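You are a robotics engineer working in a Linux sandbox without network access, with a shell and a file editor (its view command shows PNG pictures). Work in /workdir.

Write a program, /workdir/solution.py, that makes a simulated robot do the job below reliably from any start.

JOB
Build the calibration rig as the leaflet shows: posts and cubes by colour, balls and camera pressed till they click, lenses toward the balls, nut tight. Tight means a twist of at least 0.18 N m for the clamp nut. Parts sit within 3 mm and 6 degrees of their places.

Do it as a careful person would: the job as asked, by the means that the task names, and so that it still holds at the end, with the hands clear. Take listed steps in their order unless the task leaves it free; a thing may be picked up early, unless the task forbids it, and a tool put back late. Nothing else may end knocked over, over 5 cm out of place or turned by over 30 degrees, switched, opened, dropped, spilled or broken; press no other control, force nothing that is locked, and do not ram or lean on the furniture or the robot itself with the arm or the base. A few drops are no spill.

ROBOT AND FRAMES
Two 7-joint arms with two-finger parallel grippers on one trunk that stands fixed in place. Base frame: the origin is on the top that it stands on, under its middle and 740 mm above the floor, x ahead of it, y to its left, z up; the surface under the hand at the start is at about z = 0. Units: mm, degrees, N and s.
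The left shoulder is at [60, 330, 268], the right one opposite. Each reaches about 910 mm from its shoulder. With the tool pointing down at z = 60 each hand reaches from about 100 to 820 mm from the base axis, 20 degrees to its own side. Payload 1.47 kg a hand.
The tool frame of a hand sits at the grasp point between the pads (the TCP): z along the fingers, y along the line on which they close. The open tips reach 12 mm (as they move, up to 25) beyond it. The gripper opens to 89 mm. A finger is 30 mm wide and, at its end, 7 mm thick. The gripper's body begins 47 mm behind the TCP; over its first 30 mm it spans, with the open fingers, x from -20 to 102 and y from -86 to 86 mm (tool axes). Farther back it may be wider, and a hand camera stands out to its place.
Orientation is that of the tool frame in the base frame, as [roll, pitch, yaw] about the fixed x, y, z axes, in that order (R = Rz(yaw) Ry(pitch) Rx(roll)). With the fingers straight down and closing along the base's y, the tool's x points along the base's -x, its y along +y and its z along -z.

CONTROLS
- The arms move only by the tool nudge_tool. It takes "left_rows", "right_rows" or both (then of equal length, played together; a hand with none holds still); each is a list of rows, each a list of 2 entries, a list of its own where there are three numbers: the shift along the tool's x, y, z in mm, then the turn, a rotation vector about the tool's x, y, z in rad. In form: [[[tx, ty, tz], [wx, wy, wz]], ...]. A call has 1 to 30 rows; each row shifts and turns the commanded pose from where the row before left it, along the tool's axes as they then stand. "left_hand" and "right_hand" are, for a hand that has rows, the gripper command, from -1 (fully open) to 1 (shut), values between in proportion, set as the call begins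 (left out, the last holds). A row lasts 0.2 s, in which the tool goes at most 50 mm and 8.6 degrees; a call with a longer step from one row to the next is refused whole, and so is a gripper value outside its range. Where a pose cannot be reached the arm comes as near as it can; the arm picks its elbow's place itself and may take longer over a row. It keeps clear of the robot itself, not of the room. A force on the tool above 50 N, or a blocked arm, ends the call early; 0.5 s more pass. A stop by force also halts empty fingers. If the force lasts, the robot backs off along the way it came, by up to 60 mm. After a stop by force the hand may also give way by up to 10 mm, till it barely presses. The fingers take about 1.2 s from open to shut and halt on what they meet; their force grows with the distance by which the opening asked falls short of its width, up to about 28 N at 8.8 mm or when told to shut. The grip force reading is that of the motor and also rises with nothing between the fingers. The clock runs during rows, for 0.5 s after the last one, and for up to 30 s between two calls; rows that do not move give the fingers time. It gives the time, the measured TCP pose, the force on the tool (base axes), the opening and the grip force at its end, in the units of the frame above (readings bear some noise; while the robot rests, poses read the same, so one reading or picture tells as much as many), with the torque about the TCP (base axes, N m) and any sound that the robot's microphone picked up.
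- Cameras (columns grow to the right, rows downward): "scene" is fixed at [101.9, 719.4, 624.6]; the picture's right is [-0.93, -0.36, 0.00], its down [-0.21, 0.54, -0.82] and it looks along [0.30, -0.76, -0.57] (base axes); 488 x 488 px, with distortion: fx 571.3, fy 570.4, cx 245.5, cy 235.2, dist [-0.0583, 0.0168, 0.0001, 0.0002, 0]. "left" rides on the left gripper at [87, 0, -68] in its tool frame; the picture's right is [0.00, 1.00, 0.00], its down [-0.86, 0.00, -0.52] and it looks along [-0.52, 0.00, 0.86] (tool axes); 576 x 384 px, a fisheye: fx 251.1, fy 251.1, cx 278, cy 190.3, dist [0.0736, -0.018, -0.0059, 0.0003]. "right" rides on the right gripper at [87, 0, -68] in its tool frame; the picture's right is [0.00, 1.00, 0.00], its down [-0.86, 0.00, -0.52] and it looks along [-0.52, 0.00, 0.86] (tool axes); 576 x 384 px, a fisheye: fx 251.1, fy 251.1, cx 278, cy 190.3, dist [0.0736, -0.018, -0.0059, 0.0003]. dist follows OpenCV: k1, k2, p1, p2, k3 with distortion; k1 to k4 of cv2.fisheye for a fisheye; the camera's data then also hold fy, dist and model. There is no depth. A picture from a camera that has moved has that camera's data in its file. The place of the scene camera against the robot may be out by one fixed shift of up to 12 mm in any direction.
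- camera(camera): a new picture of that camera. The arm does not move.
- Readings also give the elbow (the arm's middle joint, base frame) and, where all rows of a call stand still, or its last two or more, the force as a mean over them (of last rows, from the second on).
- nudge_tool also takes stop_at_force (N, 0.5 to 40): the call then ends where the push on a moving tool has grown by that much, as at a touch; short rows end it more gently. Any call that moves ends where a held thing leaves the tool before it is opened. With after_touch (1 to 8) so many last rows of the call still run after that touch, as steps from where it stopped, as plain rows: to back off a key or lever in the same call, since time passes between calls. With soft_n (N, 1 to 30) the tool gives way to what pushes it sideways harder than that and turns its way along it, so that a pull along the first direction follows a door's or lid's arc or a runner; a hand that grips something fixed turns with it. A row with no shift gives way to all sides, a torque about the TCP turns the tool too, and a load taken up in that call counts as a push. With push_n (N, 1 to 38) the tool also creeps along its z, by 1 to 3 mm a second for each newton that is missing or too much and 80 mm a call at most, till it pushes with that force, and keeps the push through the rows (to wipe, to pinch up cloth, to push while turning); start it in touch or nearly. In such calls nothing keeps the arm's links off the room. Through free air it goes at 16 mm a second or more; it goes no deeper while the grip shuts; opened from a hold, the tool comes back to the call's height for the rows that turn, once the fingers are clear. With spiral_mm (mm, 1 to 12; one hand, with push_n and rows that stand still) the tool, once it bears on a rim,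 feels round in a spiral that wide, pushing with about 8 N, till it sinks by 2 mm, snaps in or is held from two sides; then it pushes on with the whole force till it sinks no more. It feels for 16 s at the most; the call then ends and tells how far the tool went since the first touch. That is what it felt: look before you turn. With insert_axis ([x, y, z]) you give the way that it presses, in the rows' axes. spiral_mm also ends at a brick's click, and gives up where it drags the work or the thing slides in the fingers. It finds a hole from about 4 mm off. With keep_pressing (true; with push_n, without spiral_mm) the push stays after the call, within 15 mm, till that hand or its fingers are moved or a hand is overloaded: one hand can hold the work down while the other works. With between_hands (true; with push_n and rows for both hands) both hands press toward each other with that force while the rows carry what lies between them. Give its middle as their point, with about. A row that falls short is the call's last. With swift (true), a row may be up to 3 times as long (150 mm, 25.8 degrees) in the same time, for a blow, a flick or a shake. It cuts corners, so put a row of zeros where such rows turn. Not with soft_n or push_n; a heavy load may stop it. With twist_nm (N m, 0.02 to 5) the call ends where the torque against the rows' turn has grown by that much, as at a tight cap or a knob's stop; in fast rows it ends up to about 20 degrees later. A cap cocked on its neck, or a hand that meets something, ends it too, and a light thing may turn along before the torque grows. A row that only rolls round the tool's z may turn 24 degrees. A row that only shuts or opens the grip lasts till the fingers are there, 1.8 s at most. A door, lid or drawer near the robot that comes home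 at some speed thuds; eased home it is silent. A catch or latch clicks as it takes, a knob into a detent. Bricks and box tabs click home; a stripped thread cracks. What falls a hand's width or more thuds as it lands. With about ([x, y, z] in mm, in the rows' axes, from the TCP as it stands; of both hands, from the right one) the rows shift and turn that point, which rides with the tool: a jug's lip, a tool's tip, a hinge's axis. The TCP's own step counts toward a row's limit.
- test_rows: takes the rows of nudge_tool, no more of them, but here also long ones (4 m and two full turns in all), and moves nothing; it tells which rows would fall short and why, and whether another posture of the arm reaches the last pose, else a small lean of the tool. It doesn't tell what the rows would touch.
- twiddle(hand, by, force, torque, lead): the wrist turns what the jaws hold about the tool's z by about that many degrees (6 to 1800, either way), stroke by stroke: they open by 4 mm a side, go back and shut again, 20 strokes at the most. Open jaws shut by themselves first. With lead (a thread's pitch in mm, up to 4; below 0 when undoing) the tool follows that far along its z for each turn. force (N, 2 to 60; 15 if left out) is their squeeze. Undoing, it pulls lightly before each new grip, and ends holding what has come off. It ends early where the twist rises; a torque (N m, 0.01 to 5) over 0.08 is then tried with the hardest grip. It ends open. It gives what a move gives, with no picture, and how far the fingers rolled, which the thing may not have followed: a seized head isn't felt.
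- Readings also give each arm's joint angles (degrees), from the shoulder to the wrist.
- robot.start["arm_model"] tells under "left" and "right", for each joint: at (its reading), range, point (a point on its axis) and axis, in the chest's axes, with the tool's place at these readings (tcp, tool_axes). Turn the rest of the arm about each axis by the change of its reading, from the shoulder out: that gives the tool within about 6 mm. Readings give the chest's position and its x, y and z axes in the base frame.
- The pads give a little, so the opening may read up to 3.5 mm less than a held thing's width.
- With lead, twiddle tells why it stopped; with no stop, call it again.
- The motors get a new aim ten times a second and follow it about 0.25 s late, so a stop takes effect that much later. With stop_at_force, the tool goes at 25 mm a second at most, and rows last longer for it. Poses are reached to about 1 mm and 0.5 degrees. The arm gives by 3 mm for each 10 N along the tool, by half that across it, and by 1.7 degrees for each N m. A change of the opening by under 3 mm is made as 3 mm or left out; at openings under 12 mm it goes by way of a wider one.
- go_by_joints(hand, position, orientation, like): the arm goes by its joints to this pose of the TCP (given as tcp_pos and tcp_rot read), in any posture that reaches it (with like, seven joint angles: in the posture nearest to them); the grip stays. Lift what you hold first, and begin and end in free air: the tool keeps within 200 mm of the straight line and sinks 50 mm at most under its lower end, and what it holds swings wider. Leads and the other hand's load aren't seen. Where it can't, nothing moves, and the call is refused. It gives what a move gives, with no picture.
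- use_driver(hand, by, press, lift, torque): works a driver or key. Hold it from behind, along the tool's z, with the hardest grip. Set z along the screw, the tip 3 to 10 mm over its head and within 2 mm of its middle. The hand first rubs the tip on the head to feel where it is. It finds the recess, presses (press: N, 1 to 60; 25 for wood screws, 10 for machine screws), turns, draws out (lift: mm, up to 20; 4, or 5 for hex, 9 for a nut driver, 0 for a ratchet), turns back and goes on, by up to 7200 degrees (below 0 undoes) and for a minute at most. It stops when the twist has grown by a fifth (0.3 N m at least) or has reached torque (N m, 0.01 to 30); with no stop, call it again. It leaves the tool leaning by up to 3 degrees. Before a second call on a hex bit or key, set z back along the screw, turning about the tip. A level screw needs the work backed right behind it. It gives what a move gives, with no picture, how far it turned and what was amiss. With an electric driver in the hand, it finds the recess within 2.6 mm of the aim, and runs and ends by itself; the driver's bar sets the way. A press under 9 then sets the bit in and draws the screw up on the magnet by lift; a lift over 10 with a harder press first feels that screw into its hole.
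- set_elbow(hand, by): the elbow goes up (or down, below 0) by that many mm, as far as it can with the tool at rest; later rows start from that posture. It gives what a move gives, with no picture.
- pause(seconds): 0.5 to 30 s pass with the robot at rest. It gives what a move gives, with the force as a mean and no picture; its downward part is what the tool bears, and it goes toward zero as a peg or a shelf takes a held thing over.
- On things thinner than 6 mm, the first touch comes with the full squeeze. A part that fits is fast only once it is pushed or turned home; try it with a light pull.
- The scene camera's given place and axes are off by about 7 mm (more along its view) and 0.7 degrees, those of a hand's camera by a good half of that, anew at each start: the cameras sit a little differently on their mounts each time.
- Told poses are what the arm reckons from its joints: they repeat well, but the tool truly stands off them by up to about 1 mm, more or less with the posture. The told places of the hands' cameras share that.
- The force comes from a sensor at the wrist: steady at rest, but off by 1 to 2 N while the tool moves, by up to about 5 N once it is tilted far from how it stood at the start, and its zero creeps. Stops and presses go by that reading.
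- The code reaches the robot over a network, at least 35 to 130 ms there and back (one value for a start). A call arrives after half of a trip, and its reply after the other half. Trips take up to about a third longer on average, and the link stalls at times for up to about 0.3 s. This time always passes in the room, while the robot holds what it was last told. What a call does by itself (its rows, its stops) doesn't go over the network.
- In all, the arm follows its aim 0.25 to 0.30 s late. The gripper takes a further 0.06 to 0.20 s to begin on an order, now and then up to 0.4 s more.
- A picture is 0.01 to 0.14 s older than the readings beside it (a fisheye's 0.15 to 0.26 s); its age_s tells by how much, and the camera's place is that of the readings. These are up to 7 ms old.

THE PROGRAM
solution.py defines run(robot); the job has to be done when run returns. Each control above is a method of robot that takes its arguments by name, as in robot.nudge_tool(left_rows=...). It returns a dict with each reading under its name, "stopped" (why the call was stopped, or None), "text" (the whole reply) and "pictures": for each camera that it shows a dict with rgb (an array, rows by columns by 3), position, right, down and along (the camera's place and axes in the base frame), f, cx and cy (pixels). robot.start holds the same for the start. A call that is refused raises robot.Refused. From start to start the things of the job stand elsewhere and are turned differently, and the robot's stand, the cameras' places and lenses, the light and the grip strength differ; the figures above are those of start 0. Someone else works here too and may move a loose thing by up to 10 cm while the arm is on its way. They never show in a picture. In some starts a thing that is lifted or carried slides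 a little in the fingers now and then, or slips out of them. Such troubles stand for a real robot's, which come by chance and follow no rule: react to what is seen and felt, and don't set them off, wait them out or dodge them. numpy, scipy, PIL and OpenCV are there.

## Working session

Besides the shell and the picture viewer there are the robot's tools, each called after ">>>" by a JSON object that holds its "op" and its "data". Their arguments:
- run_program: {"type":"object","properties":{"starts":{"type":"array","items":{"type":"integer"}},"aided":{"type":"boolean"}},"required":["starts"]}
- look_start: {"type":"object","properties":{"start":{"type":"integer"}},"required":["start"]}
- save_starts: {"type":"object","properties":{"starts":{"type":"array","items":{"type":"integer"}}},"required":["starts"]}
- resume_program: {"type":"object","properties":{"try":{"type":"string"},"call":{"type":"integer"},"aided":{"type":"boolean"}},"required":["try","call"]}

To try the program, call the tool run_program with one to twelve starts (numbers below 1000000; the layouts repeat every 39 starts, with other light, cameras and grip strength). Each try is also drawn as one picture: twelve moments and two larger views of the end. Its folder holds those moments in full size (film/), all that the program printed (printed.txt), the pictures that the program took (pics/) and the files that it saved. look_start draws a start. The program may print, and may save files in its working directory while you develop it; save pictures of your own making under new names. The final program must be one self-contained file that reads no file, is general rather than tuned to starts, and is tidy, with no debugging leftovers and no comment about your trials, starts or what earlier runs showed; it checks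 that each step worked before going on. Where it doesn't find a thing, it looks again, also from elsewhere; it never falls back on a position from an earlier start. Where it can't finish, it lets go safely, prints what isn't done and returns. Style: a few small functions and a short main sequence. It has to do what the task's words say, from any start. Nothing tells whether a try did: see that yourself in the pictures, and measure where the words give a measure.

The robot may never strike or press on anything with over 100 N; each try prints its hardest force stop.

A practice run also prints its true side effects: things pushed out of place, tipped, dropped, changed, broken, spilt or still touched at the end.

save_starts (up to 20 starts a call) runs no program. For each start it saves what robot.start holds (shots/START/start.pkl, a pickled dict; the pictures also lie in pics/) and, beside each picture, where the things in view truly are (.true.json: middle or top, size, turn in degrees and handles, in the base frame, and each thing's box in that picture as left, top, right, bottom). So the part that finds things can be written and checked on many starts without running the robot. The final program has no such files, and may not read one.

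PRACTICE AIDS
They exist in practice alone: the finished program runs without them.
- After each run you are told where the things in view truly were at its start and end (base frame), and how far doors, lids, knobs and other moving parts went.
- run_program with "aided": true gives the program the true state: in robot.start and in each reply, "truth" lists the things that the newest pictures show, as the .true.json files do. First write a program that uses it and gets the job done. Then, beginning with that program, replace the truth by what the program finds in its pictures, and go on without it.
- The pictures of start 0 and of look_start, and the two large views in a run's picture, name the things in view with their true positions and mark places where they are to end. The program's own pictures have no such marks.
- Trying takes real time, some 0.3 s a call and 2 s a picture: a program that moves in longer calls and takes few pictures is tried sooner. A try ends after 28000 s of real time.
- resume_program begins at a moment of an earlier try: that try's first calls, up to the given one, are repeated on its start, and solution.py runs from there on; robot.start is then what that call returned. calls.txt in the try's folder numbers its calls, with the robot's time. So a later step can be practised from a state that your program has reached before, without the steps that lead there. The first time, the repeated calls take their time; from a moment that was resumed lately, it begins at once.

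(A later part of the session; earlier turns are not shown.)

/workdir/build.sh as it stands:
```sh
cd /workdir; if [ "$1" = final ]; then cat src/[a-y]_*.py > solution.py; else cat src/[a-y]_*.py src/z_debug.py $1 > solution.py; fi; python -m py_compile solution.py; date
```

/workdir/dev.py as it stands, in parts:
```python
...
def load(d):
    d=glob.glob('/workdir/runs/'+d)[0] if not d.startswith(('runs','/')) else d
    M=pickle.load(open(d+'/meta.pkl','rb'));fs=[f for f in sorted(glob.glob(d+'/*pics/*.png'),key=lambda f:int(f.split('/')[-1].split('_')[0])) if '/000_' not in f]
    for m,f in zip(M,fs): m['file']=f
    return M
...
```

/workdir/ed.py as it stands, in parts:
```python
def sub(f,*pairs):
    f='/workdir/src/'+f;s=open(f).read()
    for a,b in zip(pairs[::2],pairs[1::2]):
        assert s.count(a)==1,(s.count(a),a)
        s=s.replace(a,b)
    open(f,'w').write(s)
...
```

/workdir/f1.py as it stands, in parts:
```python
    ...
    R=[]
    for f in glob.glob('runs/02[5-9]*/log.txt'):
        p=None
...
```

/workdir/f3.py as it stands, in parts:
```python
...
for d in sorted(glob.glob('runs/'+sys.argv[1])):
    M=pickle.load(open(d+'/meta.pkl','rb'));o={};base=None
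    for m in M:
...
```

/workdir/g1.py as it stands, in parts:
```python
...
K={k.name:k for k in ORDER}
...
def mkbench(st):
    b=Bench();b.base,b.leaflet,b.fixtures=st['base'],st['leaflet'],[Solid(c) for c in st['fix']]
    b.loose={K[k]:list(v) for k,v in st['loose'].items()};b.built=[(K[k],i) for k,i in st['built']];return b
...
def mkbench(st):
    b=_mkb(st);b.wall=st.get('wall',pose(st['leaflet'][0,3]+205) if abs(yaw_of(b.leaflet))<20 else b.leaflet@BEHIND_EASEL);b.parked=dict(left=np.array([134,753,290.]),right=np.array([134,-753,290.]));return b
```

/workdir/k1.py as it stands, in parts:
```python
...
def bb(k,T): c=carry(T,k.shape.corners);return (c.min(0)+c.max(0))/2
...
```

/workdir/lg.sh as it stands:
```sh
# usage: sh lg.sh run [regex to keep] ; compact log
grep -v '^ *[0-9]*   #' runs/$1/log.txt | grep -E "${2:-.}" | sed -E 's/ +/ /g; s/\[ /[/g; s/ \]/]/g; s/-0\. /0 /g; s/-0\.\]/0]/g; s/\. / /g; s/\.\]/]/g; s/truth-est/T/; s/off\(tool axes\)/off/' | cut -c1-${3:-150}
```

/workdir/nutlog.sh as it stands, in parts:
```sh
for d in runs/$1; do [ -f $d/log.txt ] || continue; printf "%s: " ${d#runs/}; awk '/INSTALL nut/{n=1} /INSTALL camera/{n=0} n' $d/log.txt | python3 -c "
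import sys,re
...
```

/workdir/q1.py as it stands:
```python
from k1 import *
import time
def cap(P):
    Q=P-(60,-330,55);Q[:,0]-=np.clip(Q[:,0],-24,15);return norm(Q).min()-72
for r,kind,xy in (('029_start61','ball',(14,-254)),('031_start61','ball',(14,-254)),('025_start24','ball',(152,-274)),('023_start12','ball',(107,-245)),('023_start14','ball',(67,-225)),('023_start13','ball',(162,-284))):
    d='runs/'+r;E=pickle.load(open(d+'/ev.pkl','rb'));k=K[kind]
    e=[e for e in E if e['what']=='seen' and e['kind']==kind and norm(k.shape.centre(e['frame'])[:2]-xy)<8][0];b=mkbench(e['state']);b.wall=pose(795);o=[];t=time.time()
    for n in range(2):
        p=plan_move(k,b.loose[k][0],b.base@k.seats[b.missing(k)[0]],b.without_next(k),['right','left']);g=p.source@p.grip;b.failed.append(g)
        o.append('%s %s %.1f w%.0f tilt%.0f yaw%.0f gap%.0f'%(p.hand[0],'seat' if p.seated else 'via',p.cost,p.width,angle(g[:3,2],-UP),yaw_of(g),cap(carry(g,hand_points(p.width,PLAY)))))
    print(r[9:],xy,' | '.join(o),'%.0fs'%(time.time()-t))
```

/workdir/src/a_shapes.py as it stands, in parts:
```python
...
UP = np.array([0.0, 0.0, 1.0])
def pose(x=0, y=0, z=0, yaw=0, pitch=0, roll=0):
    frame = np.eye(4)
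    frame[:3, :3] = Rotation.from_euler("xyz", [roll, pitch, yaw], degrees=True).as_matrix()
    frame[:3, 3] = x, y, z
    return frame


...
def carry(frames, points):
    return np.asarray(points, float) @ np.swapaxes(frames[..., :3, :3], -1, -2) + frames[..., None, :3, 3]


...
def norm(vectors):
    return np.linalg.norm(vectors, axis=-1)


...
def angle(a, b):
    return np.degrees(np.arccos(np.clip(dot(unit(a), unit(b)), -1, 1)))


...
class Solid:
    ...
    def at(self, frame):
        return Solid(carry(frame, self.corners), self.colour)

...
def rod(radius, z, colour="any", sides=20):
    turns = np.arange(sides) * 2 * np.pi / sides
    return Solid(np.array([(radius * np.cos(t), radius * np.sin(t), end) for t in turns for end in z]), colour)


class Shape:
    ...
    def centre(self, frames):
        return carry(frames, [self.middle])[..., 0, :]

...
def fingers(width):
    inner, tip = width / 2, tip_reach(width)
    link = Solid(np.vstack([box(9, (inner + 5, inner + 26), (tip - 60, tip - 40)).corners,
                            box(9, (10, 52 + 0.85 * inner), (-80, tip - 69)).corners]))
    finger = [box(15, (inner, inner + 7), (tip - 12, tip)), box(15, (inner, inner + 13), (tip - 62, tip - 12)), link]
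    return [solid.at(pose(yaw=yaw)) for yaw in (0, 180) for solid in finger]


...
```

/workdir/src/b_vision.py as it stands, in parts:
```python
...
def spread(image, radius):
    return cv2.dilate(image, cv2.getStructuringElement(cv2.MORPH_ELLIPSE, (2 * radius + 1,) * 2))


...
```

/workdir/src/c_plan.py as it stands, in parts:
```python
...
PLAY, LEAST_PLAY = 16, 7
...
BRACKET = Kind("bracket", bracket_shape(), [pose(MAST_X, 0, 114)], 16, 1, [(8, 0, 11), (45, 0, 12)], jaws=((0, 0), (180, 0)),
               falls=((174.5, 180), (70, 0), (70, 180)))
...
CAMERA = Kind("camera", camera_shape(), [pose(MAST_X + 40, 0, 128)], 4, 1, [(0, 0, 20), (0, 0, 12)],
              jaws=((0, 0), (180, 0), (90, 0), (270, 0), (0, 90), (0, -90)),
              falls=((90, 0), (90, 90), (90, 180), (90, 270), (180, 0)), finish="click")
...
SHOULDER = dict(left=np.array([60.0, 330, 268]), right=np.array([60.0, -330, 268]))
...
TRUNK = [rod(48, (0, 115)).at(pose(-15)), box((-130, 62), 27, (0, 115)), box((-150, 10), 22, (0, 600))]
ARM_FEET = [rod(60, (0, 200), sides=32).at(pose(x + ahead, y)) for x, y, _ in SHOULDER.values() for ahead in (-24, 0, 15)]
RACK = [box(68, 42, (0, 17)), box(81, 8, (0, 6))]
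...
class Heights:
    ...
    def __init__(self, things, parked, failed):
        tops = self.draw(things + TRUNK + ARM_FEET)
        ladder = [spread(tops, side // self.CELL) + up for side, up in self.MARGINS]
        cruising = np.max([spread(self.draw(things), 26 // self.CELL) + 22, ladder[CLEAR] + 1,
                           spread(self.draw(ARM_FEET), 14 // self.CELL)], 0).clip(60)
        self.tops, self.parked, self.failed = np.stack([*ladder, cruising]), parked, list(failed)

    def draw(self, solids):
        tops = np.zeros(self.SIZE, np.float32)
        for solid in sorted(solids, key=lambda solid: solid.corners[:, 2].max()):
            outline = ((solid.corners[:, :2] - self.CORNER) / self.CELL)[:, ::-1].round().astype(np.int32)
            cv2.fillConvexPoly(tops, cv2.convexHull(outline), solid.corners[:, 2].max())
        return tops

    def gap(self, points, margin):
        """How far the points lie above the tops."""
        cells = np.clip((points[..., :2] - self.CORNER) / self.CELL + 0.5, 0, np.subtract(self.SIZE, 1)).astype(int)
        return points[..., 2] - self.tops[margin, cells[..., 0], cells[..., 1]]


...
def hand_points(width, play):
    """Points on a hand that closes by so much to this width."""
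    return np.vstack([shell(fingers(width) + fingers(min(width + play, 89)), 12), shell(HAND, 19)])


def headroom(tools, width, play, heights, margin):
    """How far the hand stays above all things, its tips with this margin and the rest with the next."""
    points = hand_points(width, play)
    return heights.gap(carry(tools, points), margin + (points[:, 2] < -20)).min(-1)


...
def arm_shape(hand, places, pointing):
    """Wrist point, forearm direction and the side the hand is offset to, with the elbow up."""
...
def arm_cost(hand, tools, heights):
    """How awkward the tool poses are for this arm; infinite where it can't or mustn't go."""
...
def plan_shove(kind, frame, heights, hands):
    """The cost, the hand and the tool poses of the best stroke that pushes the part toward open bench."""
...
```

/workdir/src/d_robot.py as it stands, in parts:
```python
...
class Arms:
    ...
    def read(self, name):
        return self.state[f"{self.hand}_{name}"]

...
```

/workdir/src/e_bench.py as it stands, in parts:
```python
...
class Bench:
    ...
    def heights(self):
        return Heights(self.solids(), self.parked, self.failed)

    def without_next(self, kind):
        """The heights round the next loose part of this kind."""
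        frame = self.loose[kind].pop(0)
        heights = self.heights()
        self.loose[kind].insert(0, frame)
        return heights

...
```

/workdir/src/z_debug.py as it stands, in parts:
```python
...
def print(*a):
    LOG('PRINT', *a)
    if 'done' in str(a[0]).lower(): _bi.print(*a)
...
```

```bash
cd /workdir && cat src/b_vision.py src/z_debug.py; cat k1.py | head -60
```

```text
# ---------------------------------------------------------------- vision

BINS = 8
ON_TABLE = np.array([1, 1, 0, 0, 0, 1.0])


def ramp(values, zero, one):
    return np.clip((values - zero) / (one - zero), 0, 1)


def spread(image, radius):
    return cv2.dilate(image, cv2.getStructuringElement(cv2.MORPH_ELLIPSE, (2 * radius + 1,) * 2))


class Camera:
    """What a hand camera makes of the bench's grey, and how it sits off its told place."""

    def __init__(self, picture):
        self.grey = np.median(picture["rgb"][:150, 90:480].reshape(-1, 3), 0).astype(np.float32)
        self.mount = np.eye(4)


class View:
    """One picture of a hand camera; in the hand's own shade, white may look dark."""

    def __init__(self, picture, camera, opening, shaded=False):
        self.picture, self.camera, self.shaded, self.blinds = picture, camera, shaded, []
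        self.told = np.eye(4)
        self.told[:3] = np.transpose([picture[key] for key in ("right", "down", "along", "position")])
        self.open = np.zeros(picture["rgb"].shape[:2], np.uint8)
        cv2.circle(self.open[2:335, 2:-2], (int(picture["cx"]), int(picture["cy"])), 275, 1, -1)
        self.cover(fingers(opening), self.told @ np.linalg.inv(LENS))

    def rgb(self):
        return cv2.GaussianBlur(self.picture["rgb"] / self.camera.grey, (0, 0), 0.8)

    def eye(self):
        return (self.told @ self.camera.mount)[:3, 3]

    def project(self, points, change=np.eye(4)):
        frame, lens = self.told @ self.camera.mount @ change, self.picture
        x, y, z = np.moveaxis((points - frame[:3, 3]) @ frame[:3, :3], -1, 0).astype(np.float32)
        aside = np.hypot(x, y) + 1e-6
        tilt = np.minimum(np.arctan2(aside, z), 1.5)
        scale = tilt * np.polyval(np.float32([*lens["dist"][::-1], 1]), tilt * tilt) / aside
        return np.stack([lens["cx"] + lens["f"] * scale * x, lens["cy"] + lens["fy"] * scale * y], -1)

    def cells(self, pixels):
        rows, columns = self.open.shape
        return (np.clip(pixels[..., 1] + 0.5, 0, rows - 1).astype(int),
                np.clip(pixels[..., 0] + 0.5, 0, columns - 1).astype(int))

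    def shows(self, points):
        return self.open[self.cells(self.project(points))] > 0

    def cover(self, solids, frame):
        """Leaves out of all searches what these solids hide."""
        for solid in solids:
            self.blinds.append(solid.at(frame))
            cv2.fillConvexPoly(self.open, cv2.convexHull(self.project(self.blinds[-1].corners).astype(np.int32)), 0)

    @cached_property
    def features(self):
        """Picture layers in per cent: edges by their direction, then one for each colour."""
        dx, dy = [cv2.Sobel(np.log(self.rgb() + 0.3), -1, *order, scale=1 / 8) for order in ((1, 0), (0, 1))]
        strength = np.sqrt((dx * dx + dy * dy).mean(2))
        slope = np.arctan2(2 * dot(dx, dy), dot(dx, dx) - dot(dy, dy)) / 2
        crest = cv2.Canny(*[(1e4 * strength * f(slope)).astype(np.int16) for f in (np.cos, np.sin)], 1, 1, L2gradient=True)
        grain = np.median(strength[self.open > 0])
        edge = (crest > 0) * ramp(strength, 1.5 * grain, 3 * grain + 0.008)
        layers = [edge * ramp(np.cos(2 * slope - 2 * np.pi * k / BINS), 0.45, 0.85) for k in range(BINS)]
        hue, depth, value = cv2.split(cv2.cvtColor(self.rgb(), cv2.COLOR_RGB2HSV))
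        plain = ramp(depth * value / (value + 0.1), 0.28, 0.15)
        layers += [(1 - plain) * ramp(abs((hue - own + 180) % 360 - 180), 13 + own / 20, 7) for own in HUES.values()]
        layers += [ramp(value / cv2.blur(value + 0.01, (17, 17)), 0.95, 0.85)]
        layers += [ramp(value, 0.8, 0.55), plain, plain * ramp(value + self.shaded, 0.35, 0.75), plain * 0 + 1]
        return np.stack([(layer * 100).round().astype(np.uint8) for layer in layers])

    @lru_cache(6)
    def evidence(self, slack):
        """What a sample earns at each pixel if it may be that many pixels off; edges in clutter earn less."""
        near = [spread(layer, slack) for layer in self.features]
        usual = [cv2.blur(layer, (10 * slack + 31,) * 2) * np.float32(0.8) + 12 for layer in near[:BINS]]
        usual += [60] * len(HUES) + [45, 85, 100, 100, 100]
        return np.stack([layer.astype(np.int8) - np.int8(level) for layer, level in zip(near, usual)])


def earnings(shape, samples, frames, view, slack):
    """What each of these samples earns in the picture, and whether the picture covers it."""
    start, end = [view.project(carry(frames, shape.points[samples] + k * shape.along[samples])) for k in (0, 1)]
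    slope = np.round(np.arctan2((end - start)[..., 0], (start - end)[..., 1]) * BINS / np.pi).astype(int) % BINS
    layers, cells = np.where(shape.colour[samples] < 0, slope, BINS + shape.colour[samples]), view.cells(start)
    return view.evidence(slack)[(layers, *cells)] / 100 * view.open[cells], view.open[cells]


def view_score(shape, frames, view, slack):
    """How well the picture agrees with the shape at each frame, and how much of the shape it shows."""
    sight = view.eye() - shape.centre(frames)
    aspect = SIGHTS.query(unit(np.einsum("nij,ni->nj", frames[:, :3, :3], sight)))[1]
    pixels = 2 ** np.clip(np.round(np.log2(slack * view.picture["f"] / np.median(norm(sight)))), 0, 3)
    earned, shown = earnings(shape, shape.aspects[aspect], frames, view, int(pixels))
    return earned[:, :EDGES].mean(1) + earned[:, EDGES:].mean(1), shown.mean(1)


def mark_score(shape, frame, view):
    """What the picture says for or against the shape's mark being there; nothing if the mark is hidden."""
    eye = carry(np.linalg.inv(frame), [view.eye()])[0]
    shown, facing = shape.mark.visible(eye)
    facing[shape.solids[0].hides(shape.mark.points[shown], eye)] = 0
    return facing @ earnings(shape.mark, shown, frame, view, 1)[0]


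def score(shape, frames, views, slack=0.7):
    """How well the three nearest views agree with the shape at each frame."""
    centres, used = shape.centre(frames), min(len(views), 3)
    nearness = np.array([np.float32((view.shows(centres) + 0.2) / norm(centres - view.eye()) ** 2) for view in views])
    weights = nearness / nearness.max(0) * (nearness >= np.sort(nearness, 0)[-used])
    earned, shown = np.zeros((2, len(frames)))
    for view, weight in zip(views, weights):
        for batch in filter(len, np.array_split(np.flatnonzero(weight), len(frames) // 1000 + 1)):
            gain, share = view_score(shape, frames[batch], view, slack)
            earned[batch] += weight[batch] * gain
            shown[batch] += weight[batch] * share
    return earned / np.maximum(shown + 0.2 * used, 0.8)


def leaders(shape, frames, scores, count, apart):
    """The best frames that differ from one another."""
    order = np.argsort(-scores)[:60 * count]
    marks = carry(frames[order], shape.middle + shape.radius * np.eye(3) / 2).reshape(len(order), -1)
    chosen = []
    while len(order) and len(chosen) < count:
        chosen.append(order[0])
        other = norm(marks - marks[0]) > 2 * apart
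        order, marks = order[other], marks[other]
    return frames[chosen]


def search(shape, frames, views, slack, freedom=ON_TABLE, count=16):
    """Narrows frames that are up to slack off down to the best few, best first."""
    random = np.random.default_rng(0)
    stride = freedom * np.repeat([1, 70 / min(shape.radius, 100)], 3)
    frames = leaders(shape, frames, score(shape, frames, views, slack), count, 2 * slack)
    while slack > 0.7:
        steps = random.uniform(-1, 1, (len(frames) * 40, 6)) * stride * slack
        steps[::40] = 0
        trials = shape.moved(np.repeat(frames, 40, 0), steps)
        slack *= 0.6
        scores = score(shape, trials, views, slack).reshape(-1, 40)
        frames = trials[40 * np.arange(len(frames)) + scores.argmax(1)][np.argsort(-scores.max(1))]
    return frames


def edge_marks(shape, frame, view, reach):
    """The shape's edge points, with their normals in the picture and where along these an edge lies."""
    shown, _ = shape.visible(carry(np.linalg.inv(frame), [view.eye()])[0])
    shown = shown[shape.colour[shown] < 0]
    for solid in view.blinds:
        shown = shown[~solid.hides(carry(frame, shape.points[shown]), view.eye())]
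    start = view.project(carry(frame, shape.points[shown]))
    normal = unit(view.project(carry(frame, shape.points[shown] + shape.along[shown])) - start)[:, ::-1] * (1, -1)
    offsets = np.arange(-reach - 0.75, reach + 1, 0.5)
    line = start[:, None] + normal[:, None] * offsets[:, None].astype(np.float32)
    profile = np.stack([map_coordinates(layer, line.T[::-1], order=1, cval=np.nan).T for layer in cv2.split(view.rgb())], -1)
    rise = np.nan_to_num(norm(np.diff(profile, axis=1)) / (profile.mean((1, 2))[:, None] + 0.3))
    rise = (rise + np.roll(rise, 1, 1) + np.roll(rise, -1, 1)) / 3
    before, here, after, middles = rise[:, :-2], rise[:, 1:-1], rise[:, 2:], offsets[1:-2] + 0.25
    merit = (here > before) * (here >= after) * np.sqrt(ramp(here, 0.01, 0.15)) * np.exp(-(middles / reach) ** 2)
    best = np.arange(len(shown)), merit.argmax(1)
    offset = middles[best[1]] + 0.25 * (before - after)[best] / np.minimum((before + after - 2 * here)[best], -1e-6)
    weight = ramp(merit[best], 0, 0.5)
    return shape.points[shown], normal, dot(start, normal) + np.clip(offset, -reach, reach), weight


def fit(shape, frame, views, leeway, reach=3):
    """Moves the frame, within about the leeway, till the shape's edges lie on those seen."""
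    def misses(trial):
        moved = shape.moved(frame, trial * leeway)
        return np.concatenate([dot(view.project(carry(moved, points)), normal) - edge
                               for view, (points, normal, edge, _) in zip(views, marks)])

    values = np.zeros(6)
    for span in (reach, reach, 2, 2):
        marks = [edge_marks(shape, shape.moved(frame, values * leeway), view, span) for view in views]
        miss, step = misses(values), np.zeros(6)
        slopes = np.stack([(misses(values + nudge) - miss) / 0.1 for nudge in 0.1 * np.eye(6)], 1)
        for _ in range(5):
            weight = np.concatenate([mark[3] for mark in marks]) / (1 + ((miss + slopes @ step) * 2 / span) ** 2) ** 2
            step = -np.linalg.solve((slopes.T * weight) @ slopes + np.eye(6), (slopes.T * weight) @ miss + values)
        values = values + step
    return shape.moved(frame, values * leeway)


def fit_mount(shape, frames, views):
    """The camera's mount and the one frame that explain where the shape appears in each view."""
    points = [shape.corners[view.shows(carry(frame, shape.corners))] for frame, view in zip(frames, views)]

    def misses(values):
        common, change = frames[0] @ motion(values[6:]), motion(values[:6])
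        pixels = [(view.project(carry(common, shown), change) - view.project(carry(frame, shown))).ravel()
                  for frame, view, shown in zip(frames, views, points)]
        return np.concatenate([*pixels, values[:6] * np.repeat([0.5, 5], 3), common[2, [0, 1, 3]] * (3000, 3000, 10)])

    values = least_squares(lambda x: misses(x - 10), np.full(12, 10.0), diff_step=1e-3).x - 10
    return views[0].camera.mount @ motion(values[:6]), frames[0] @ motion(values[6:])


import pickle as _pk, time as _tm, builtins as _bi, traceback as _tb
np.set_printoptions(precision=1, suppress=True, linewidth=200)
_log = open('log.txt', 'w', buffering=1); _t0 = _tm.time(); _meta = []; _G = {}
def LOG(*a): _bi.print('%4.0f' % (_tm.time() - _t0), *a, file=_log)
def desc(T): return 'None' if T is None else '%s %s' % (T[:3, 3].round(1), Rotation.from_matrix(T[:3, :3]).as_euler('ZYX', degrees=True).round(1))
class _Spy:
    def __init__(s, r): s.r, s.start, s.Refused, s.n = r, r.start, r.Refused, 0
    def __getattr__(s, name):
        def f(**k):
            s.n += 1; a = _G['arms']; h = a.hand
            l = getattr(s.r, name)(**k)
            who = '<'.join(x.name for x in _tb.extract_stack()[::-1][1:7] if x.name not in ('call', 'nudge', 'view', 'picture', 'w', 'run', '<module>'))
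            if name == 'camera':
                _meta.append(dict(call=s.n, hand=h, who=who, pic={k: v for k, v in l['pictures'][h].items() if k != 'rgb'}, mount=a.cameras[h].mount.copy(), grey=a.cameras[h].grey,
                                  width=a.read('width'), tool=a.tool(), truth=l.get('truth'), note=dict(_G.get('note', {}))))
                _pk.dump(_meta, open('meta.pkl', 'wb')); LOG('  #%d PIC %d %s' % (s.n, len(_meta) - 1, who)); _G['truth'] = l.get('truth')
            elif 'time' in l:
                txt = ' / '.join(x for x in l['text'].split('\n') if not x.startswith(('time', 'left_', 'right_', 'chest', 'left joints', 'right joints', 'stopped in', 'the commanded')))
                if name != 'pause' or txt: LOG('  #%d %s %s t%.0f' % (s.n, who, h[0], l['time']), l[h + '_tcp_pos'], l[h + '_tcp_rot'], 'F', l[h + '_contact_force'], 'w', l[h + '_width'],
                    'J', np.round(l[h + '_joint angles']).astype(int).tolist(), 'STOP ' + l['stopped'][:90] if l['stopped'] else '', txt[:260])
            return l
        return f
_ai = Arms.__init__
def _init(s, r):
    _G['arms'] = s
    for h in SHOULDER: r.start.setdefault('pictures', {}).setdefault(h, dict(rgb=np.full((384, 576, 3), 128)))
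    _ai(s, _Spy(r))
def _restore(robot, blob):
    import base64
    st = _pk.loads(base64.b64decode(blob)); arms, bench = Arms(robot), Bench(); K = {k.name: k for k in ORDER}
    arms.hand = st['hand']
    for h, (g, m) in st['cams'].items(): arms.cameras[h].grey, arms.cameras[h].mount = g, m
    bench.base, bench.leaflet, bench.fixtures = st['base'], st['leaflet'], [Solid(c) for c in st['fix']]
    bench.wall = st.get('wall', bench.leaflet @ BEHIND_EASEL)
    bench.loose = {K[k]: v for k, v in st['loose'].items()}; bench.built = [(K[k], i) for k, i in st['built']]
    return arms, bench
import warnings; warnings.filterwarnings('ignore', 'Gimbal')
Arms.__init__ = _init
def print(*a):
    LOG('PRINT', *a)
    if 'done' in str(a[0]).lower(): _bi.print(*a)
_NM = {'mast': 'camera mast', 'orange cube': 'orange tag cube', 'green cube': 'green tag cube', 'ball': 'marker ball', 'bracket': 'camera bracket', 'nut': 'clamp nut', 'camera': 'stereo camera'}
def _tr(kind, T):
    c = carry(T, kind.shape.corners); c = (c.min(0) + c.max(0)) / 2
    t = [t for t in _G.get('truth') or [] if t['name'] == _NM.get(kind.name, kind.name) and norm(c - t['centre']) < 25]
    return 'truth-est %s yaw %s tilt %s' % (t[0]['centre'] - c, t[0]['yaw'], t[0]['tilt']) if t else ''
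def _wrap(name, before=None, after=None):
    f = globals()[name]
    def w(*a, **k):
        b = before(*a, **k) if before else None
        r = f(*a, **k)
        if after: after(r, b, *a, **k)
        return r
    globals()[name] = w
_ev = []
def _note(what, **k): _ev.append(dict(what=what, pic=len(_meta) - 1, **k)); _pk.dump(_ev, open('ev.pkl', 'wb'))
def _state(arms, bench): return dict(base=bench.base, leaflet=bench.leaflet, wall=bench.wall, fix=[s.corners for s in bench.fixtures], loose={k.name: list(v) for k, v in bench.loose.items()},
    built=[(k.name, i) for k, i in bench.built], hand=arms.hand, cams={h: (c.grey, c.mount) for h, c in arms.cameras.items()}, call=arms.robot.n)
_wrap('calibrate', None, lambda r, b, bench, v: LOG('CAL', desc(bench.base), 'mount', desc(v[0].camera.mount), ['%.2f' % match(BASE, bench.base, [x]) for x in v[:3]]))
_wrap('find_parts', None, lambda r, b, kind, rests, spots, views, *a: LOG('FIND', kind.name, len(spots), ['%s %.2f' % (kind.shape.centre(f).astype(int), match(kind.shape, f, views)) for f in r[:9]]))
_wrap('install', lambda arms, bench, kind, i, att: (_G.update(bench=bench), LOG('INSTALL', kind.name, i, 'call', arms.robot.n, 'MB', __import__('resource').getrusage(0).ru_maxrss // 1024, 'cpu %.0f' % _tm.process_time()), _note('install', kind=kind.name, index=i, state=_state(arms, bench))))
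_wrap('inspect', None, lambda r, b, arms, bench, kind: (LOG('SEEN', kind.name, desc(bench.loose[kind][0]), '%.2f' % match(kind.shape, bench.loose[kind][0], r), _tr(kind, bench.loose[kind][0])), _note('seen', kind=kind.name, frame=bench.loose[kind][0], state=_state(arms, bench))))
_wrap('pick', lambda arms, bench, kind, p, v: LOG('PLAN', kind.name, p.hand, 'seated' if p.seated else 'VIA ' + desc(p.target), 'cost %.1f w %.1f' % (p.cost, p.width), 'tilts %.0f %.0f' % (angle((p.source @ p.grip)[:3, 2], -UP), angle((p.target @ p.grip)[:3, 2], -UP)), 'hold', carry(np.linalg.inv(p.grip), kind.holds)[0]))
_wrap('plan_shove', None, lambda r, b, kind, frame, *a: LOG('PLAN SHOVE', r[:2], r[2] is not None and [desc(x) for x in r[2]]))
def _cg(r, g, arms, kind, p, view):
    a, b = np.linalg.inv(g), np.linalg.inv(p.grip); T = arms.tool(); view = View(view.picture, view.camera, arms.read('width'), True)
    LOG('GRIP', kind.name, 'foot', (b - a)[:3, 3], 'rot', Rotation.from_matrix((b @ g)[:3, :3]).as_rotvec(degrees=True), '%.2f->%.2f' % (match(kind.shape, T @ a, [view], .5), match(kind.shape, T @ b, [view], .5)), _tr(kind, T @ b))
    _note('grip', kind=kind.name, before=T @ a, frame=T @ b)
_wrap('check_grip', lambda arms, kind, p, view: p.grip, _cg)
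_wrap('locate_base', lambda arms, bench, v: bench.base, lambda r, b, arms, bench, v: LOG('BASE moved', (bench.base - b)[:2, 3], desc(bench.base), '%.2f' % match(BASE, bench.base, v)))
_wrap('aim', None, lambda r, b, bench, kind, seat, view: (LOG('AIM', desc(np.linalg.inv(bench.base @ seat) @ r)), _note('aim', kind=kind.name, frame=r, base=bench.base)))
_wrap('probe', lambda arms, k, goal: arms.robot.n, lambda r, b, arms, k, goal: LOG('FELT probes', (arms.robot.n - b) // 2, None if r is None else np.round(PROBES[(arms.robot.n - b) // 2 - 1], 1), 'h %.1f' % arms.above(goal)))
_wrap('sink_in', lambda arms, kind, goal: arms.robot.n, lambda r, b, arms, kind, goal: arms.robot.n - b > 1 and LOG('FELT spirals', arms.robot.n - b - 1, 'h %.1f' % arms.above(goal)))
_wrap('press_on_top', None, lambda r, b, arms, *a: LOG('PRINT pressed on top', arms.clicked))
_wrap('insert', None, lambda r, b, arms, kind, goal: LOG('INSERT', kind.name, r, 'off(tool axes)', goal[:3, :3].T @ (arms.tool() - goal)[:3, 3], 'dz %.1f' % (arms.tool() - goal)[2, 3], 'F', arms.read('contact_force'), 'click' * arms.clicked))
def _is(r, b, kind, frame, views):
    seen = fit(kind.shape, frame, views, (0.5, 0.5, 0.5, 1, 1, 1), reach=4); _note('seated', kind=kind.name, frame=seen, ok=r)
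    LOG('SEATED', kind.name, r, kind.shape.centre(seen) - kind.shape.centre(frame), '%.1f deg' % angle(seen[:3, :3].T, frame[:3, :3].T).max(), '%.2f' % match(kind.shape, seen, views), _tr(kind, frame))
_wrap('is_seated', None, _is)
_wrap('leads', lambda arms, bench, *a: (len(_meta), _state(arms, bench)), lambda r, b, arms, bench, kind, place, att: _note('look_for', kind=kind.name, first=b[0], place=place, state=b[1], frame=(r + [None])[0]))
_wrap('measure', None, lambda r, b, kind, centre, views, upset: _note('measure', kind=kind.name, centre=centre, n=len(views), upset=bool(upset), state=_state(_G['arms'], _G['bench']), frame=r))
from g1 import *
NM = {'mast': 'camera mast', 'orange cube': 'orange tag cube', 'green cube': 'green tag cube', 'ball': 'marker ball', 'bracket': 'camera bracket', 'nut': 'clamp nut', 'camera': 'stereo camera'}
def bb(k,T): c=carry(T,k.shape.corners);return (c.min(0)+c.max(0))/2
def things(ms,kind):
    o={}
    for m in ms:
        for t in m['truth'] or []:
            if t['name']==NM.get(kind,kind):
                o={k:v for k,v in o.items() if norm(np.subtract(k,t['centre']))>4};o[tuple(t['centre'])]=t
    return list(o.values())
def cases(what,kind,runs='02*'):
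    for d in sorted(glob.glob('runs/'+runs)):
        try: E=pickle.load(open(d+'/ev.pkl','rb'));M=load(d)
        except Exception: continue
        st=None
        for e in E:
            st=e.get('state',st)
            if e['what']!=what or kind not in e['kind'] or 'file' not in M[e['pic']]: continue
            k=K[e['kind']];e['st']=st
            if what=='measure':
                ms=M[e['pic']-e['n']+1:e['pic']+1];T=sorted(things(ms,e['kind']),key=lambda t:norm(t['centre']-e['centre']))
                t=T[0] if T and norm(T[0]['centre']-e['centre'])<45 else None
            else:
                ms=M[e['first']:e['pic']+1];b=mkbench(st)
                T=[t for t in things(ms,e['kind']) if all(norm(bb(k,f)-t['centre'])>9 for f in b.frames(k))];t=T[0] if T else None
            yield d[5:].replace('start','')+':%d'%e['pic'],k,e,ms,t
def err(k,f,t):
    if t is None: return 'no truth' + (' GHOST' if f is not None else '')
    s='%s t%d '%(np.int_(t['centre']).tolist(),t['tilt'])
    if f is None: return s+'NONE'
    d=norm(bb(k,f)-t['centre']);a=angle(f[:3,2],UP)
    return s+'d%.0f t%.0f'%(d,a)+(' BAD' if d>4 or abs(a-t['tilt'])>12 else '')
if __name__=='__main__':
    for what in ('look_for','measure'):
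        print(what,'; '.join(n[4:]+' '+k.name[0]+err(k,e['frame'],t).replace(', ',',') for n,k,e,ms,t in cases(what,sys.argv[1]) if what=='look_for' or e['upset'] and (t is None or t['tilt'] or 'BAD' in err(k,e['frame'],t))))
```

```bash
cd /workdir && cat ed.py && cp -r src src_bak031 && python - <<'E'
from ed import *
sub('c_plan.py','''ARM_FEET = [rod(60, (0, 200), sides=32).at(pose(x + ahead, y)) for x, y, _ in SHOULDER.values() for ahead in (-24, 0, 15)]''',
'''ARM_FEET = [rod(60, (0, 200), sides=32).at(pose(x - 4, y)) for x, y, _ in SHOULDER.values()]''',
'''spread(self.draw(ARM_FEET), 14 // self.CELL)''','''spread(self.draw(ARM_FEET), 26 // self.CELL)''',
'''def headroom(tools, width, play, heights, margin):
    """How far the hand stays above all things, its tips with this margin and the rest with the next."""
    points = hand_points(width, play)
    return heights.gap(carry(tools, points), margin + (points[:, 2] < -20)).min(-1)
''','''def foot_gap(points):
    """How far the points lie outside the bulge round an arm's foot that the robot keeps its hands out of."""
    x, y, z = np.moveaxis(points, -1, 0)
    return np.sqrt((x - x.clip(36, 75)) ** 2 + (abs(y) - 330) ** 2 + (z - z.clip(55, 200)) ** 2) - 72


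def headroom(tools, width, play, heights, margin):
    """How far the hand stays clear of all things, its tips with this margin and the rest with the next."""
    points = hand_points(width, play)
    moved = carry(tools, points)
    return np.minimum(heights.gap(moved, margin + (points[:, 2] < -20)), foot_gap(moved) - 2 * margin).min(-1)
''')
E
sh build.sh; OMP_NUM_THREADS=1 python q1.py
```

```text
def sub(f,*pairs):
    f='/workdir/src/'+f;s=open(f).read()
    for a,b in zip(pairs[::2],pairs[1::2]):
        assert s.count(a)==1,(s.count(a),a)
        s=s.replace(a,b)
    open(f,'w').write(s)
def between(f,a,b,new):
    f='/workdir/src/'+f;s=open(f).read();i=s.index(a);j=s.index(b,i+1) if b else len(s)
    open(f,'w').write(s[:i]+new+s[j:])
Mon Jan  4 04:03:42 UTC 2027
61 (14, -254) r seat inf w24 tilt103 yaw166 gap-20 | r seat inf w24 tilt103 yaw166 gap-20 27s
61 (14, -254) r seat inf w24 tilt102 yaw165 gap-20 | r seat inf w24 tilt102 yaw165 gap-20 24s
24 (152, -274) r seat 7.7 w24 tilt35 yaw-7 gap4 | r via 14.4 w33 tilt27 yaw58 gap9 25s
12 (107, -245) r seat 5.4 w24 tilt35 yaw49 gap4 | r via 21.1 w30 tilt39 yaw81 gap3 12s
14 (67, -225) r via 11.0 w33 tilt33 yaw75 gap11 | r via 18.6 w33 tilt37 yaw126 gap5 20s
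13 (162, -284) r via 11.0 w33 tilt35 yaw40 gap9 | r via 13.6 w30 tilt30 yaw-2 gap10 21s
```

```bash
cd /workdir && cat > q3.py <<'E'
from k1 import *
for r,xy in (('029_start61',(14,-254)),('031_start61',(14,-254))):
    kind='ball';d='runs/'+r;E=pickle.load(open(d+'/ev.pkl','rb'));k=K[kind]
    e=[e for e in E if e['what']=='seen' and e['kind']==kind and norm(k.shape.centre(e['frame'])[:2]-xy)<8][0];b=mkbench(e['state']);b.wall=pose(795)
    f=b.loose[k][0];H=b.without_next(k);print(r,k.shape.centre(f),f[:3,2],b.parked)
    G,W,C=k.grips
    T=((f@k.turns)[:,None]@G).reshape(-1,4,4);W=np.tile(W,24)
    ok=(T[:,2,2]<-0.47)&(abs(T[:,2,1])<0.17);T,W=T[ok],W[ok];print(len(T))
    for w in np.unique(W):
        t=T[W==w];tips=carry(t,fingers(w)[0].corners*(1,0,1))[...,2].min(1)>1;t=t[tips]
        P=carry(t,hand_points(w,LEAST_PLAY));pts=hand_points(w,LEAST_PLAY)
        fg=foot_gap(P).min(1);hg=H.gap(P,0+(pts[:,2]<-20)).min(1)
        ac=[arm_cost(h,t,H) for h in ('right','left')]
        print(w,len(t),'foot',(fg>0).sum(),'heights',(hg>0).sum(),'both',((fg>0)&(hg>0)).sum(),'arm',[np.isfinite(a).sum() for a in ac],[(np.isfinite(a)&(fg>0)).sum() for a in ac],[(np.isfinite(a)&(hg>0)).sum() for a in ac], 'best fg',[fg[np.isfinite(a)&(hg>0)].max(initial=-99).round() for a in ac])
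        for x in t[(fg>0)&(hg>0)][:4]:
            wr,fo,si=arm_shape('left',x[None,:3,3],x[None,:3,2]);wr2=arm_shape('right',x[None,:3,3],x[None,:3,2])[0]
            print('   ',x[:3,2].round(2),x[:3,0].round(2),'wristL',wr[0].round(),'wristR',wr2[0].round(),norm((wr2[0]-SHOULDER['right'])[:2]).round())
E
OMP_NUM_THREADS=1 python q3.py
```

```text
029_start61 [  17.06 -254.86   12.08] [ 0.95 -0.24  0.22] {'left': array([134., 753., 290.]), 'right': array([ 134., -753.,  290.])}
6526
24.1 134 foot 0 heights 0 both 0 arm [np.int64(6), np.int64(0)] [np.int64(0), np.int64(0)] [np.int64(0), np.int64(0)] best fg [np.float64(-99.0), np.float64(-99.0)]
30.1 286 foot 0 heights 4 both 0 arm [np.int64(15), np.int64(0)] [np.int64(0), np.int64(0)] [np.int64(0), np.int64(0)] best fg [np.float64(-99.0), np.float64(-99.0)]
30.2 286 foot 0 heights 13 both 0 arm [np.int64(28), np.int64(0)] [np.int64(0), np.int64(0)] [np.int64(7), np.int64(0)] best fg [np.float64(-3.0), np.float64(-99.0)]
32.8 856 foot 0 heights 8 both 0 arm [np.int64(28), np.int64(0)] [np.int64(0), np.int64(0)] [np.int64(1), np.int64(0)] best fg [np.float64(-1.0), np.float64(-99.0)]
32.9 609 foot 0 heights 0 both 0 arm [np.int64(10), np.int64(0)] [np.int64(0), np.int64(0)] [np.int64(0), np.int64(0)] best fg [np.float64(-99.0), np.float64(-99.0)]
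33.0 609 foot 0 heights 7 both 0 arm [np.int64(58), np.int64(0)] [np.int64(0), np.int64(0)] [np.int64(0), np.int64(0)] best fg [np.float64(-99.0), np.float64(-99.0)]
031_start61 [  17.15 -255.26   12.08] [ 0.94 -0.26  0.22] {'left': array([134., 753., 290.]), 'right': array([ 134., -753.,  290.])}
7150
24.1 138 foot 0 heights 0 both 0 arm [np.int64(6), np.int64(0)] [np.int64(0), np.int64(0)] [np.int64(0), np.int64(0)] best fg [np.float64(-99.0), np.float64(-99.0)]
30.1 288 foot 0 heights 4 both 0 arm [np.int64(15), np.int64(0)] [np.int64(0), np.int64(0)] [np.int64(0), np.int64(0)] best fg [np.float64(-99.0), np.float64(-99.0)]
30.2 288 foot 0 heights 10 both 0 arm [np.int64(28), np.int64(0)] [np.int64(0), np.int64(0)] [np.int64(6), np.int64(0)] best fg [np.float64(-3.0), np.float64(-99.0)]
32.8 864 foot 1 heights 7 both 0 arm [np.int64(29), np.int64(0)] [np.int64(1), np.int64(0)] [np.int64(1), np.int64(0)] best fg [np.float64(-1.0), np.float64(-99.0)]
32.9 745 foot 0 heights 0 both 0 arm [np.int64(21), np.int64(0)] [np.int64(0), np.int64(0)] [np.int64(0), np.int64(0)] best fg [np.float64(-99.0), np.float64(-99.0)]
33.0 745 foot 0 heights 4 both 0 arm [np.int64(72), np.int64(0)] [np.int64(0), np.int64(0)] [np.int64(0), np.int64(0)] best fg [np.float64(-99.0), np.float64(-99.0)]
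```

```bash
cd /workdir && cat > q4.py <<'E'
from k1 import *
import time
for r in ('029_start61','031_start61'):
    kind='ball';d='runs/'+r;E=pickle.load(open(d+'/ev.pkl','rb'));k=K[kind];last=None
    for e in [e for e in E if e['what']=='seen' and e['kind']==kind and norm(k.shape.centre(e['frame'])[:2]-(14,-254))<60]:
        c=k.shape.centre(e['frame'])
        if last is not None and norm(c-last)<3: continue
        last=c;b=mkbench(e['state']);b.wall=pose(795);t=time.time()
        f=b.loose[k][0];H=b.without_next(k)
        cost,h,s=plan_shove(k,f,H,['right','left'])
        print(r,c,f[:3,2],cost,h,'%.0fs'%(time.time()-t))
        if h:
            for x in s: print('   ',x[:3,3],x[:3,2].round(2),x[:3,0].round(2),foot_gap(carry(x,hand_points(0,0))).min().round(1))
E
OMP_NUM_THREADS=1 python q4.py; sh lg.sh 031_start61 'PRINT|SHOVE' | cut -c1-200 | head -30
```

```text
029_start61 [  17.06 -254.86   12.08] [ 0.95 -0.24  0.22] 24.24742687364485 right 2s
    [ -38.12 -229.26   72.43] [ 0.29 -0.5  -0.82] [-0.41  0.71 -0.57] 26.3
    [ -23.78 -254.09   31.48] [ 0.29 -0.5  -0.82] [-0.41  0.71 -0.57] 6.0
    [   6.53 -236.59   31.48] [ 0.29 -0.5  -0.82] [-0.41  0.71 -0.57] 6.9
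031_start61 [  17.15 -255.26   12.08] [ 0.94 -0.26  0.22] 24.25135973291484 right 2s
    [ -37.9  -229.55   72.43] [ 0.29 -0.5  -0.82] [-0.41  0.71 -0.57] 26.0
    [ -23.56 -254.38   31.48] [ 0.29 -0.5  -0.82] [-0.41  0.71 -0.57] 5.6
    [   6.75 -236.88   31.48] [ 0.29 -0.5  -0.82] [-0.41  0.71 -0.57] 6.6
031_start61 [  12.31 -272.01   12.07] [ 0.93 -0.29  0.21] inf None 2s
1392 PLAN SHOVE (np.float64(27.904720689275408), 'right') ['[-40.7 -242.3 72.4] [135 35 -180]', '[-20.4 -262.6 31.5] [135 35 -180]', '[29.1 -213.1 31.
1406 PRINT ball: it was pushed out of a tight spot
1531 PLAN SHOVE (np.float64(45.348789874909656), 'right') ['[-40.8 -242.3 72.4] [135 35 -180]', '[-20.5 -262.6 31.5] [135 35 -180]', '[29 -213.1 31.5]
1543 PRINT ball: it was pushed out of a tight spot
1658 PLAN SHOVE (np.float64(52.35128987222147), 'right') ['[-60.6 -262 68.1] [-135 25 -145]', '[-28.1 -270.1 31] [-135 25 -145]', '[21.4 -220.6 31] [-
1673 PRINT ball: it was pushed out of a tight spot
1805 PLAN SHOVE (np.float64(62.712654162151644), 'right') ['[-40.9 -242.3 72.4] [135 35 -180]', '[-20.7 -262.6 31.5] [135 35 -180]', '[28.8 -213.1 31.
1819 PRINT ball: it was pushed out of a tight spot
1929 PLAN SHOVE (np.float64(68.98815898468024), 'right') ['[-42.2 -243.5 67.8] [45 0 145]', '[-21.9 -263.7 26.9] [45 0 145]', '[27.6 -214.2 26.9] [45 
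1944 PRINT ball: it was pushed out of a tight spot
2144 PLAN SHOVE (np.float64(72.25138822082117), 'right') ['[0.6 -207.1 68.9] [103.5 31.3 150.3]', '[29.9 -223.3 31.8] [103.5 31.3 150.3]', '[-30.7 -25
2159 PRINT ball: it was pushed out of a tight spot
2272 PLAN SHOVE (inf, None) False
2272 PRINT ball: no grip reaches it
2327 PLAN SHOVE (inf, None) False
2327 PRINT ball: no grip reaches it
2380 PLAN SHOVE (inf, None) False
2380 PRINT ball: no grip reaches it
2433 PLAN SHOVE (inf, None) False
2433 PRINT ball: no grip reaches it
2566 PLAN SHOVE (inf, None) False
2566 PRINT ball: no grip reaches it
2621 PLAN SHOVE (inf, None) False
2621 PRINT ball: no grip reaches it
2679 PLAN SHOVE (inf, None) False
2679 PRINT ball: no grip reaches it
2731 PLAN SHOVE (inf, None) False
2731 PRINT ball: no grip reaches it
2790 PLAN SHOVE (inf, None) False
2790 PRINT ball: no grip reaches it
```

```bash
cd /workdir && cat > q5.py <<'E'
from k1 import *
import re
np.set_printoptions(precision=1,suppress=True,linewidth=200)
for d in sorted(glob.glob('runs/028*')+glob.glob('runs/029*')+glob.glob('runs/031*')):
    try: E=pickle.load(open(d+'/ev.pkl','rb'));M=pickle.load(open(d+'/meta.pkl','rb'))
    except Exception: continue
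    G=[e for e in E if e['what']=='grip' and e['kind']=='camera'];A=[e for e in E if e['what']=='aim' and e['kind']=='camera']
    if not G: continue
    g,a=G[0],A[0];m=M[g['pic']];T=m['tool'];tr={t['name']:t for t in m['truth'] or []}
    B=a['base'][:3,:3]
    s=d[5:].replace('start','')+' tilt%.0f toolx%s jaw%s'%(angle(T[:3,2],-UP),(B.T@T[:3,0])[:2],(B.T@T[:3,1])[:2])
    if 'stereo camera' in tr: s+=' cam%s t%.0f/%.0f'%(B.T@(tr['stereo camera']['centre']-bb(CAMERA,g['frame'])),tr['stereo camera']['tilt'],angle(g['frame'][:3,2],UP))
    br=a['frame']@np.linalg.inv(CAMERA.seats[0])@BRACKET.seats[0]
    if 'camera bracket' in tr: s+=' brk%s'%(B.T@(tr['camera bracket']['centre']-bb(BRACKET,br)))
    L=open(d+'/log.txt').read();L=L[L.index('INSTALL camera'):]
    s+=' '+' '.join(re.findall(r'FELT probes (\d+)',L))
    print(s.replace('  ',' ').replace('[ ','['))
E
python q5.py
```

```text
028_12 tilt0 toolx[1. 0.] jaw[0. -1.] brk[-0.1 0.2 0.1] 1
028_24 tilt0 toolx[1. -0.] jaw[-0. -1.] brk[0.3 0.6 0.1] 2
028_26 tilt0 toolx[1. -0.] jaw[-0. -1.] brk[0.4 0.1 0. ] 1
028_27 tilt0 toolx[-1. -0.] jaw[-0. 1.] brk[0.6 0.1 0. ] 3
028_30 tilt0 toolx[1. -0.] jaw[-0. -1.] brk[0.8 0.3 0.1] 1
028_31 tilt10 toolx[-1. -0.] jaw[-0. 1.] brk[1. -1.1 0. ] 3
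028_32 tilt1 toolx[1. -0.] jaw[-0. -1.] brk[1.2 -0.7 -0.1] 1
028_33 tilt0 toolx[1. -0.] jaw[-0. -1.] brk[0.4 -0.5 0.1] 1
028_34 tilt0 toolx[-1. 0.] jaw[0. 1.] brk[-0.4 -0.2 0. ] 3
028_36 tilt0 toolx[1. 0.] jaw[0. -1.] brk[-0.6 0.6 0. ] 1
029_37 tilt0 toolx[-1. 0.] jaw[0. 1.] brk[-0.5 1.  0.2] 3
029_38 tilt0 toolx[1. -0.] jaw[-0. -1.] brk[-0.5 0.1 0.1] 1
029_39 tilt0 toolx[1. 0.] jaw[0. -1.] brk[0.3 -0.1 0.1] 1
029_40 tilt0 toolx[1. -0.] jaw[-0. -1.] brk[0.3 -0.3 0.1] 1
029_41 tilt0 toolx[-1. -0.] jaw[-0. 1.] brk[1.1 -0.8 0. ] 3
029_42 tilt0 toolx[1. -0.] jaw[-0. -1.] brk[-0.5 -0.1 0.1] 1
029_43 tilt0 toolx[1. -0.] jaw[-0. -1.] brk[0.4 0. -0. ] 1
029_44 tilt0 toolx[1. -0.] jaw[-0. -1.] brk[1.5 0.5 0. ] 25 3
029_45 tilt0 toolx[-1. 0.] jaw[0. 1.] brk[-0.8 -0.  0.1] 3
031_46 tilt0 toolx[1. 0.] jaw[0. -1.] brk[1.2 -0.9 -0. ] 1
031_47 tilt0 toolx[-1. 0.] jaw[0. 1.] brk[0.7 0.4 -0.1] 1 1 3
031_48 tilt10 toolx[-1. -0.] jaw[-0. 1.] brk[0.5 0.3 0. ] 1 1
031_49 tilt0 toolx[-1. 0.] jaw[0. 1.] brk[-0.9 0.9 0.2] 1 1
031_50 tilt50 toolx[-0.6 -0. ] jaw[-0. 1.] brk[0.2 -2.2 0.3] 25 18
031_52 tilt0 toolx[-1. -0.] jaw[-0. 1.] brk[1.1 -0.3 0.1] 1
031_53 tilt0 toolx[1. 0.] jaw[0. -1.] brk[-0.3 -1.1 0.1] 1
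031_54 tilt0 toolx[-1. 0.] jaw[0. 1.] brk[-0.1 -0.4 -0. ] 1
031_55 tilt0 toolx[-1. -0.] jaw[-0. 1.] brk[-0.4 -0.4 -0. ] 1
031_56 tilt0 toolx[1. -0.] jaw[-0. -1.] brk[-0.5 0.2 0.1] 1
```

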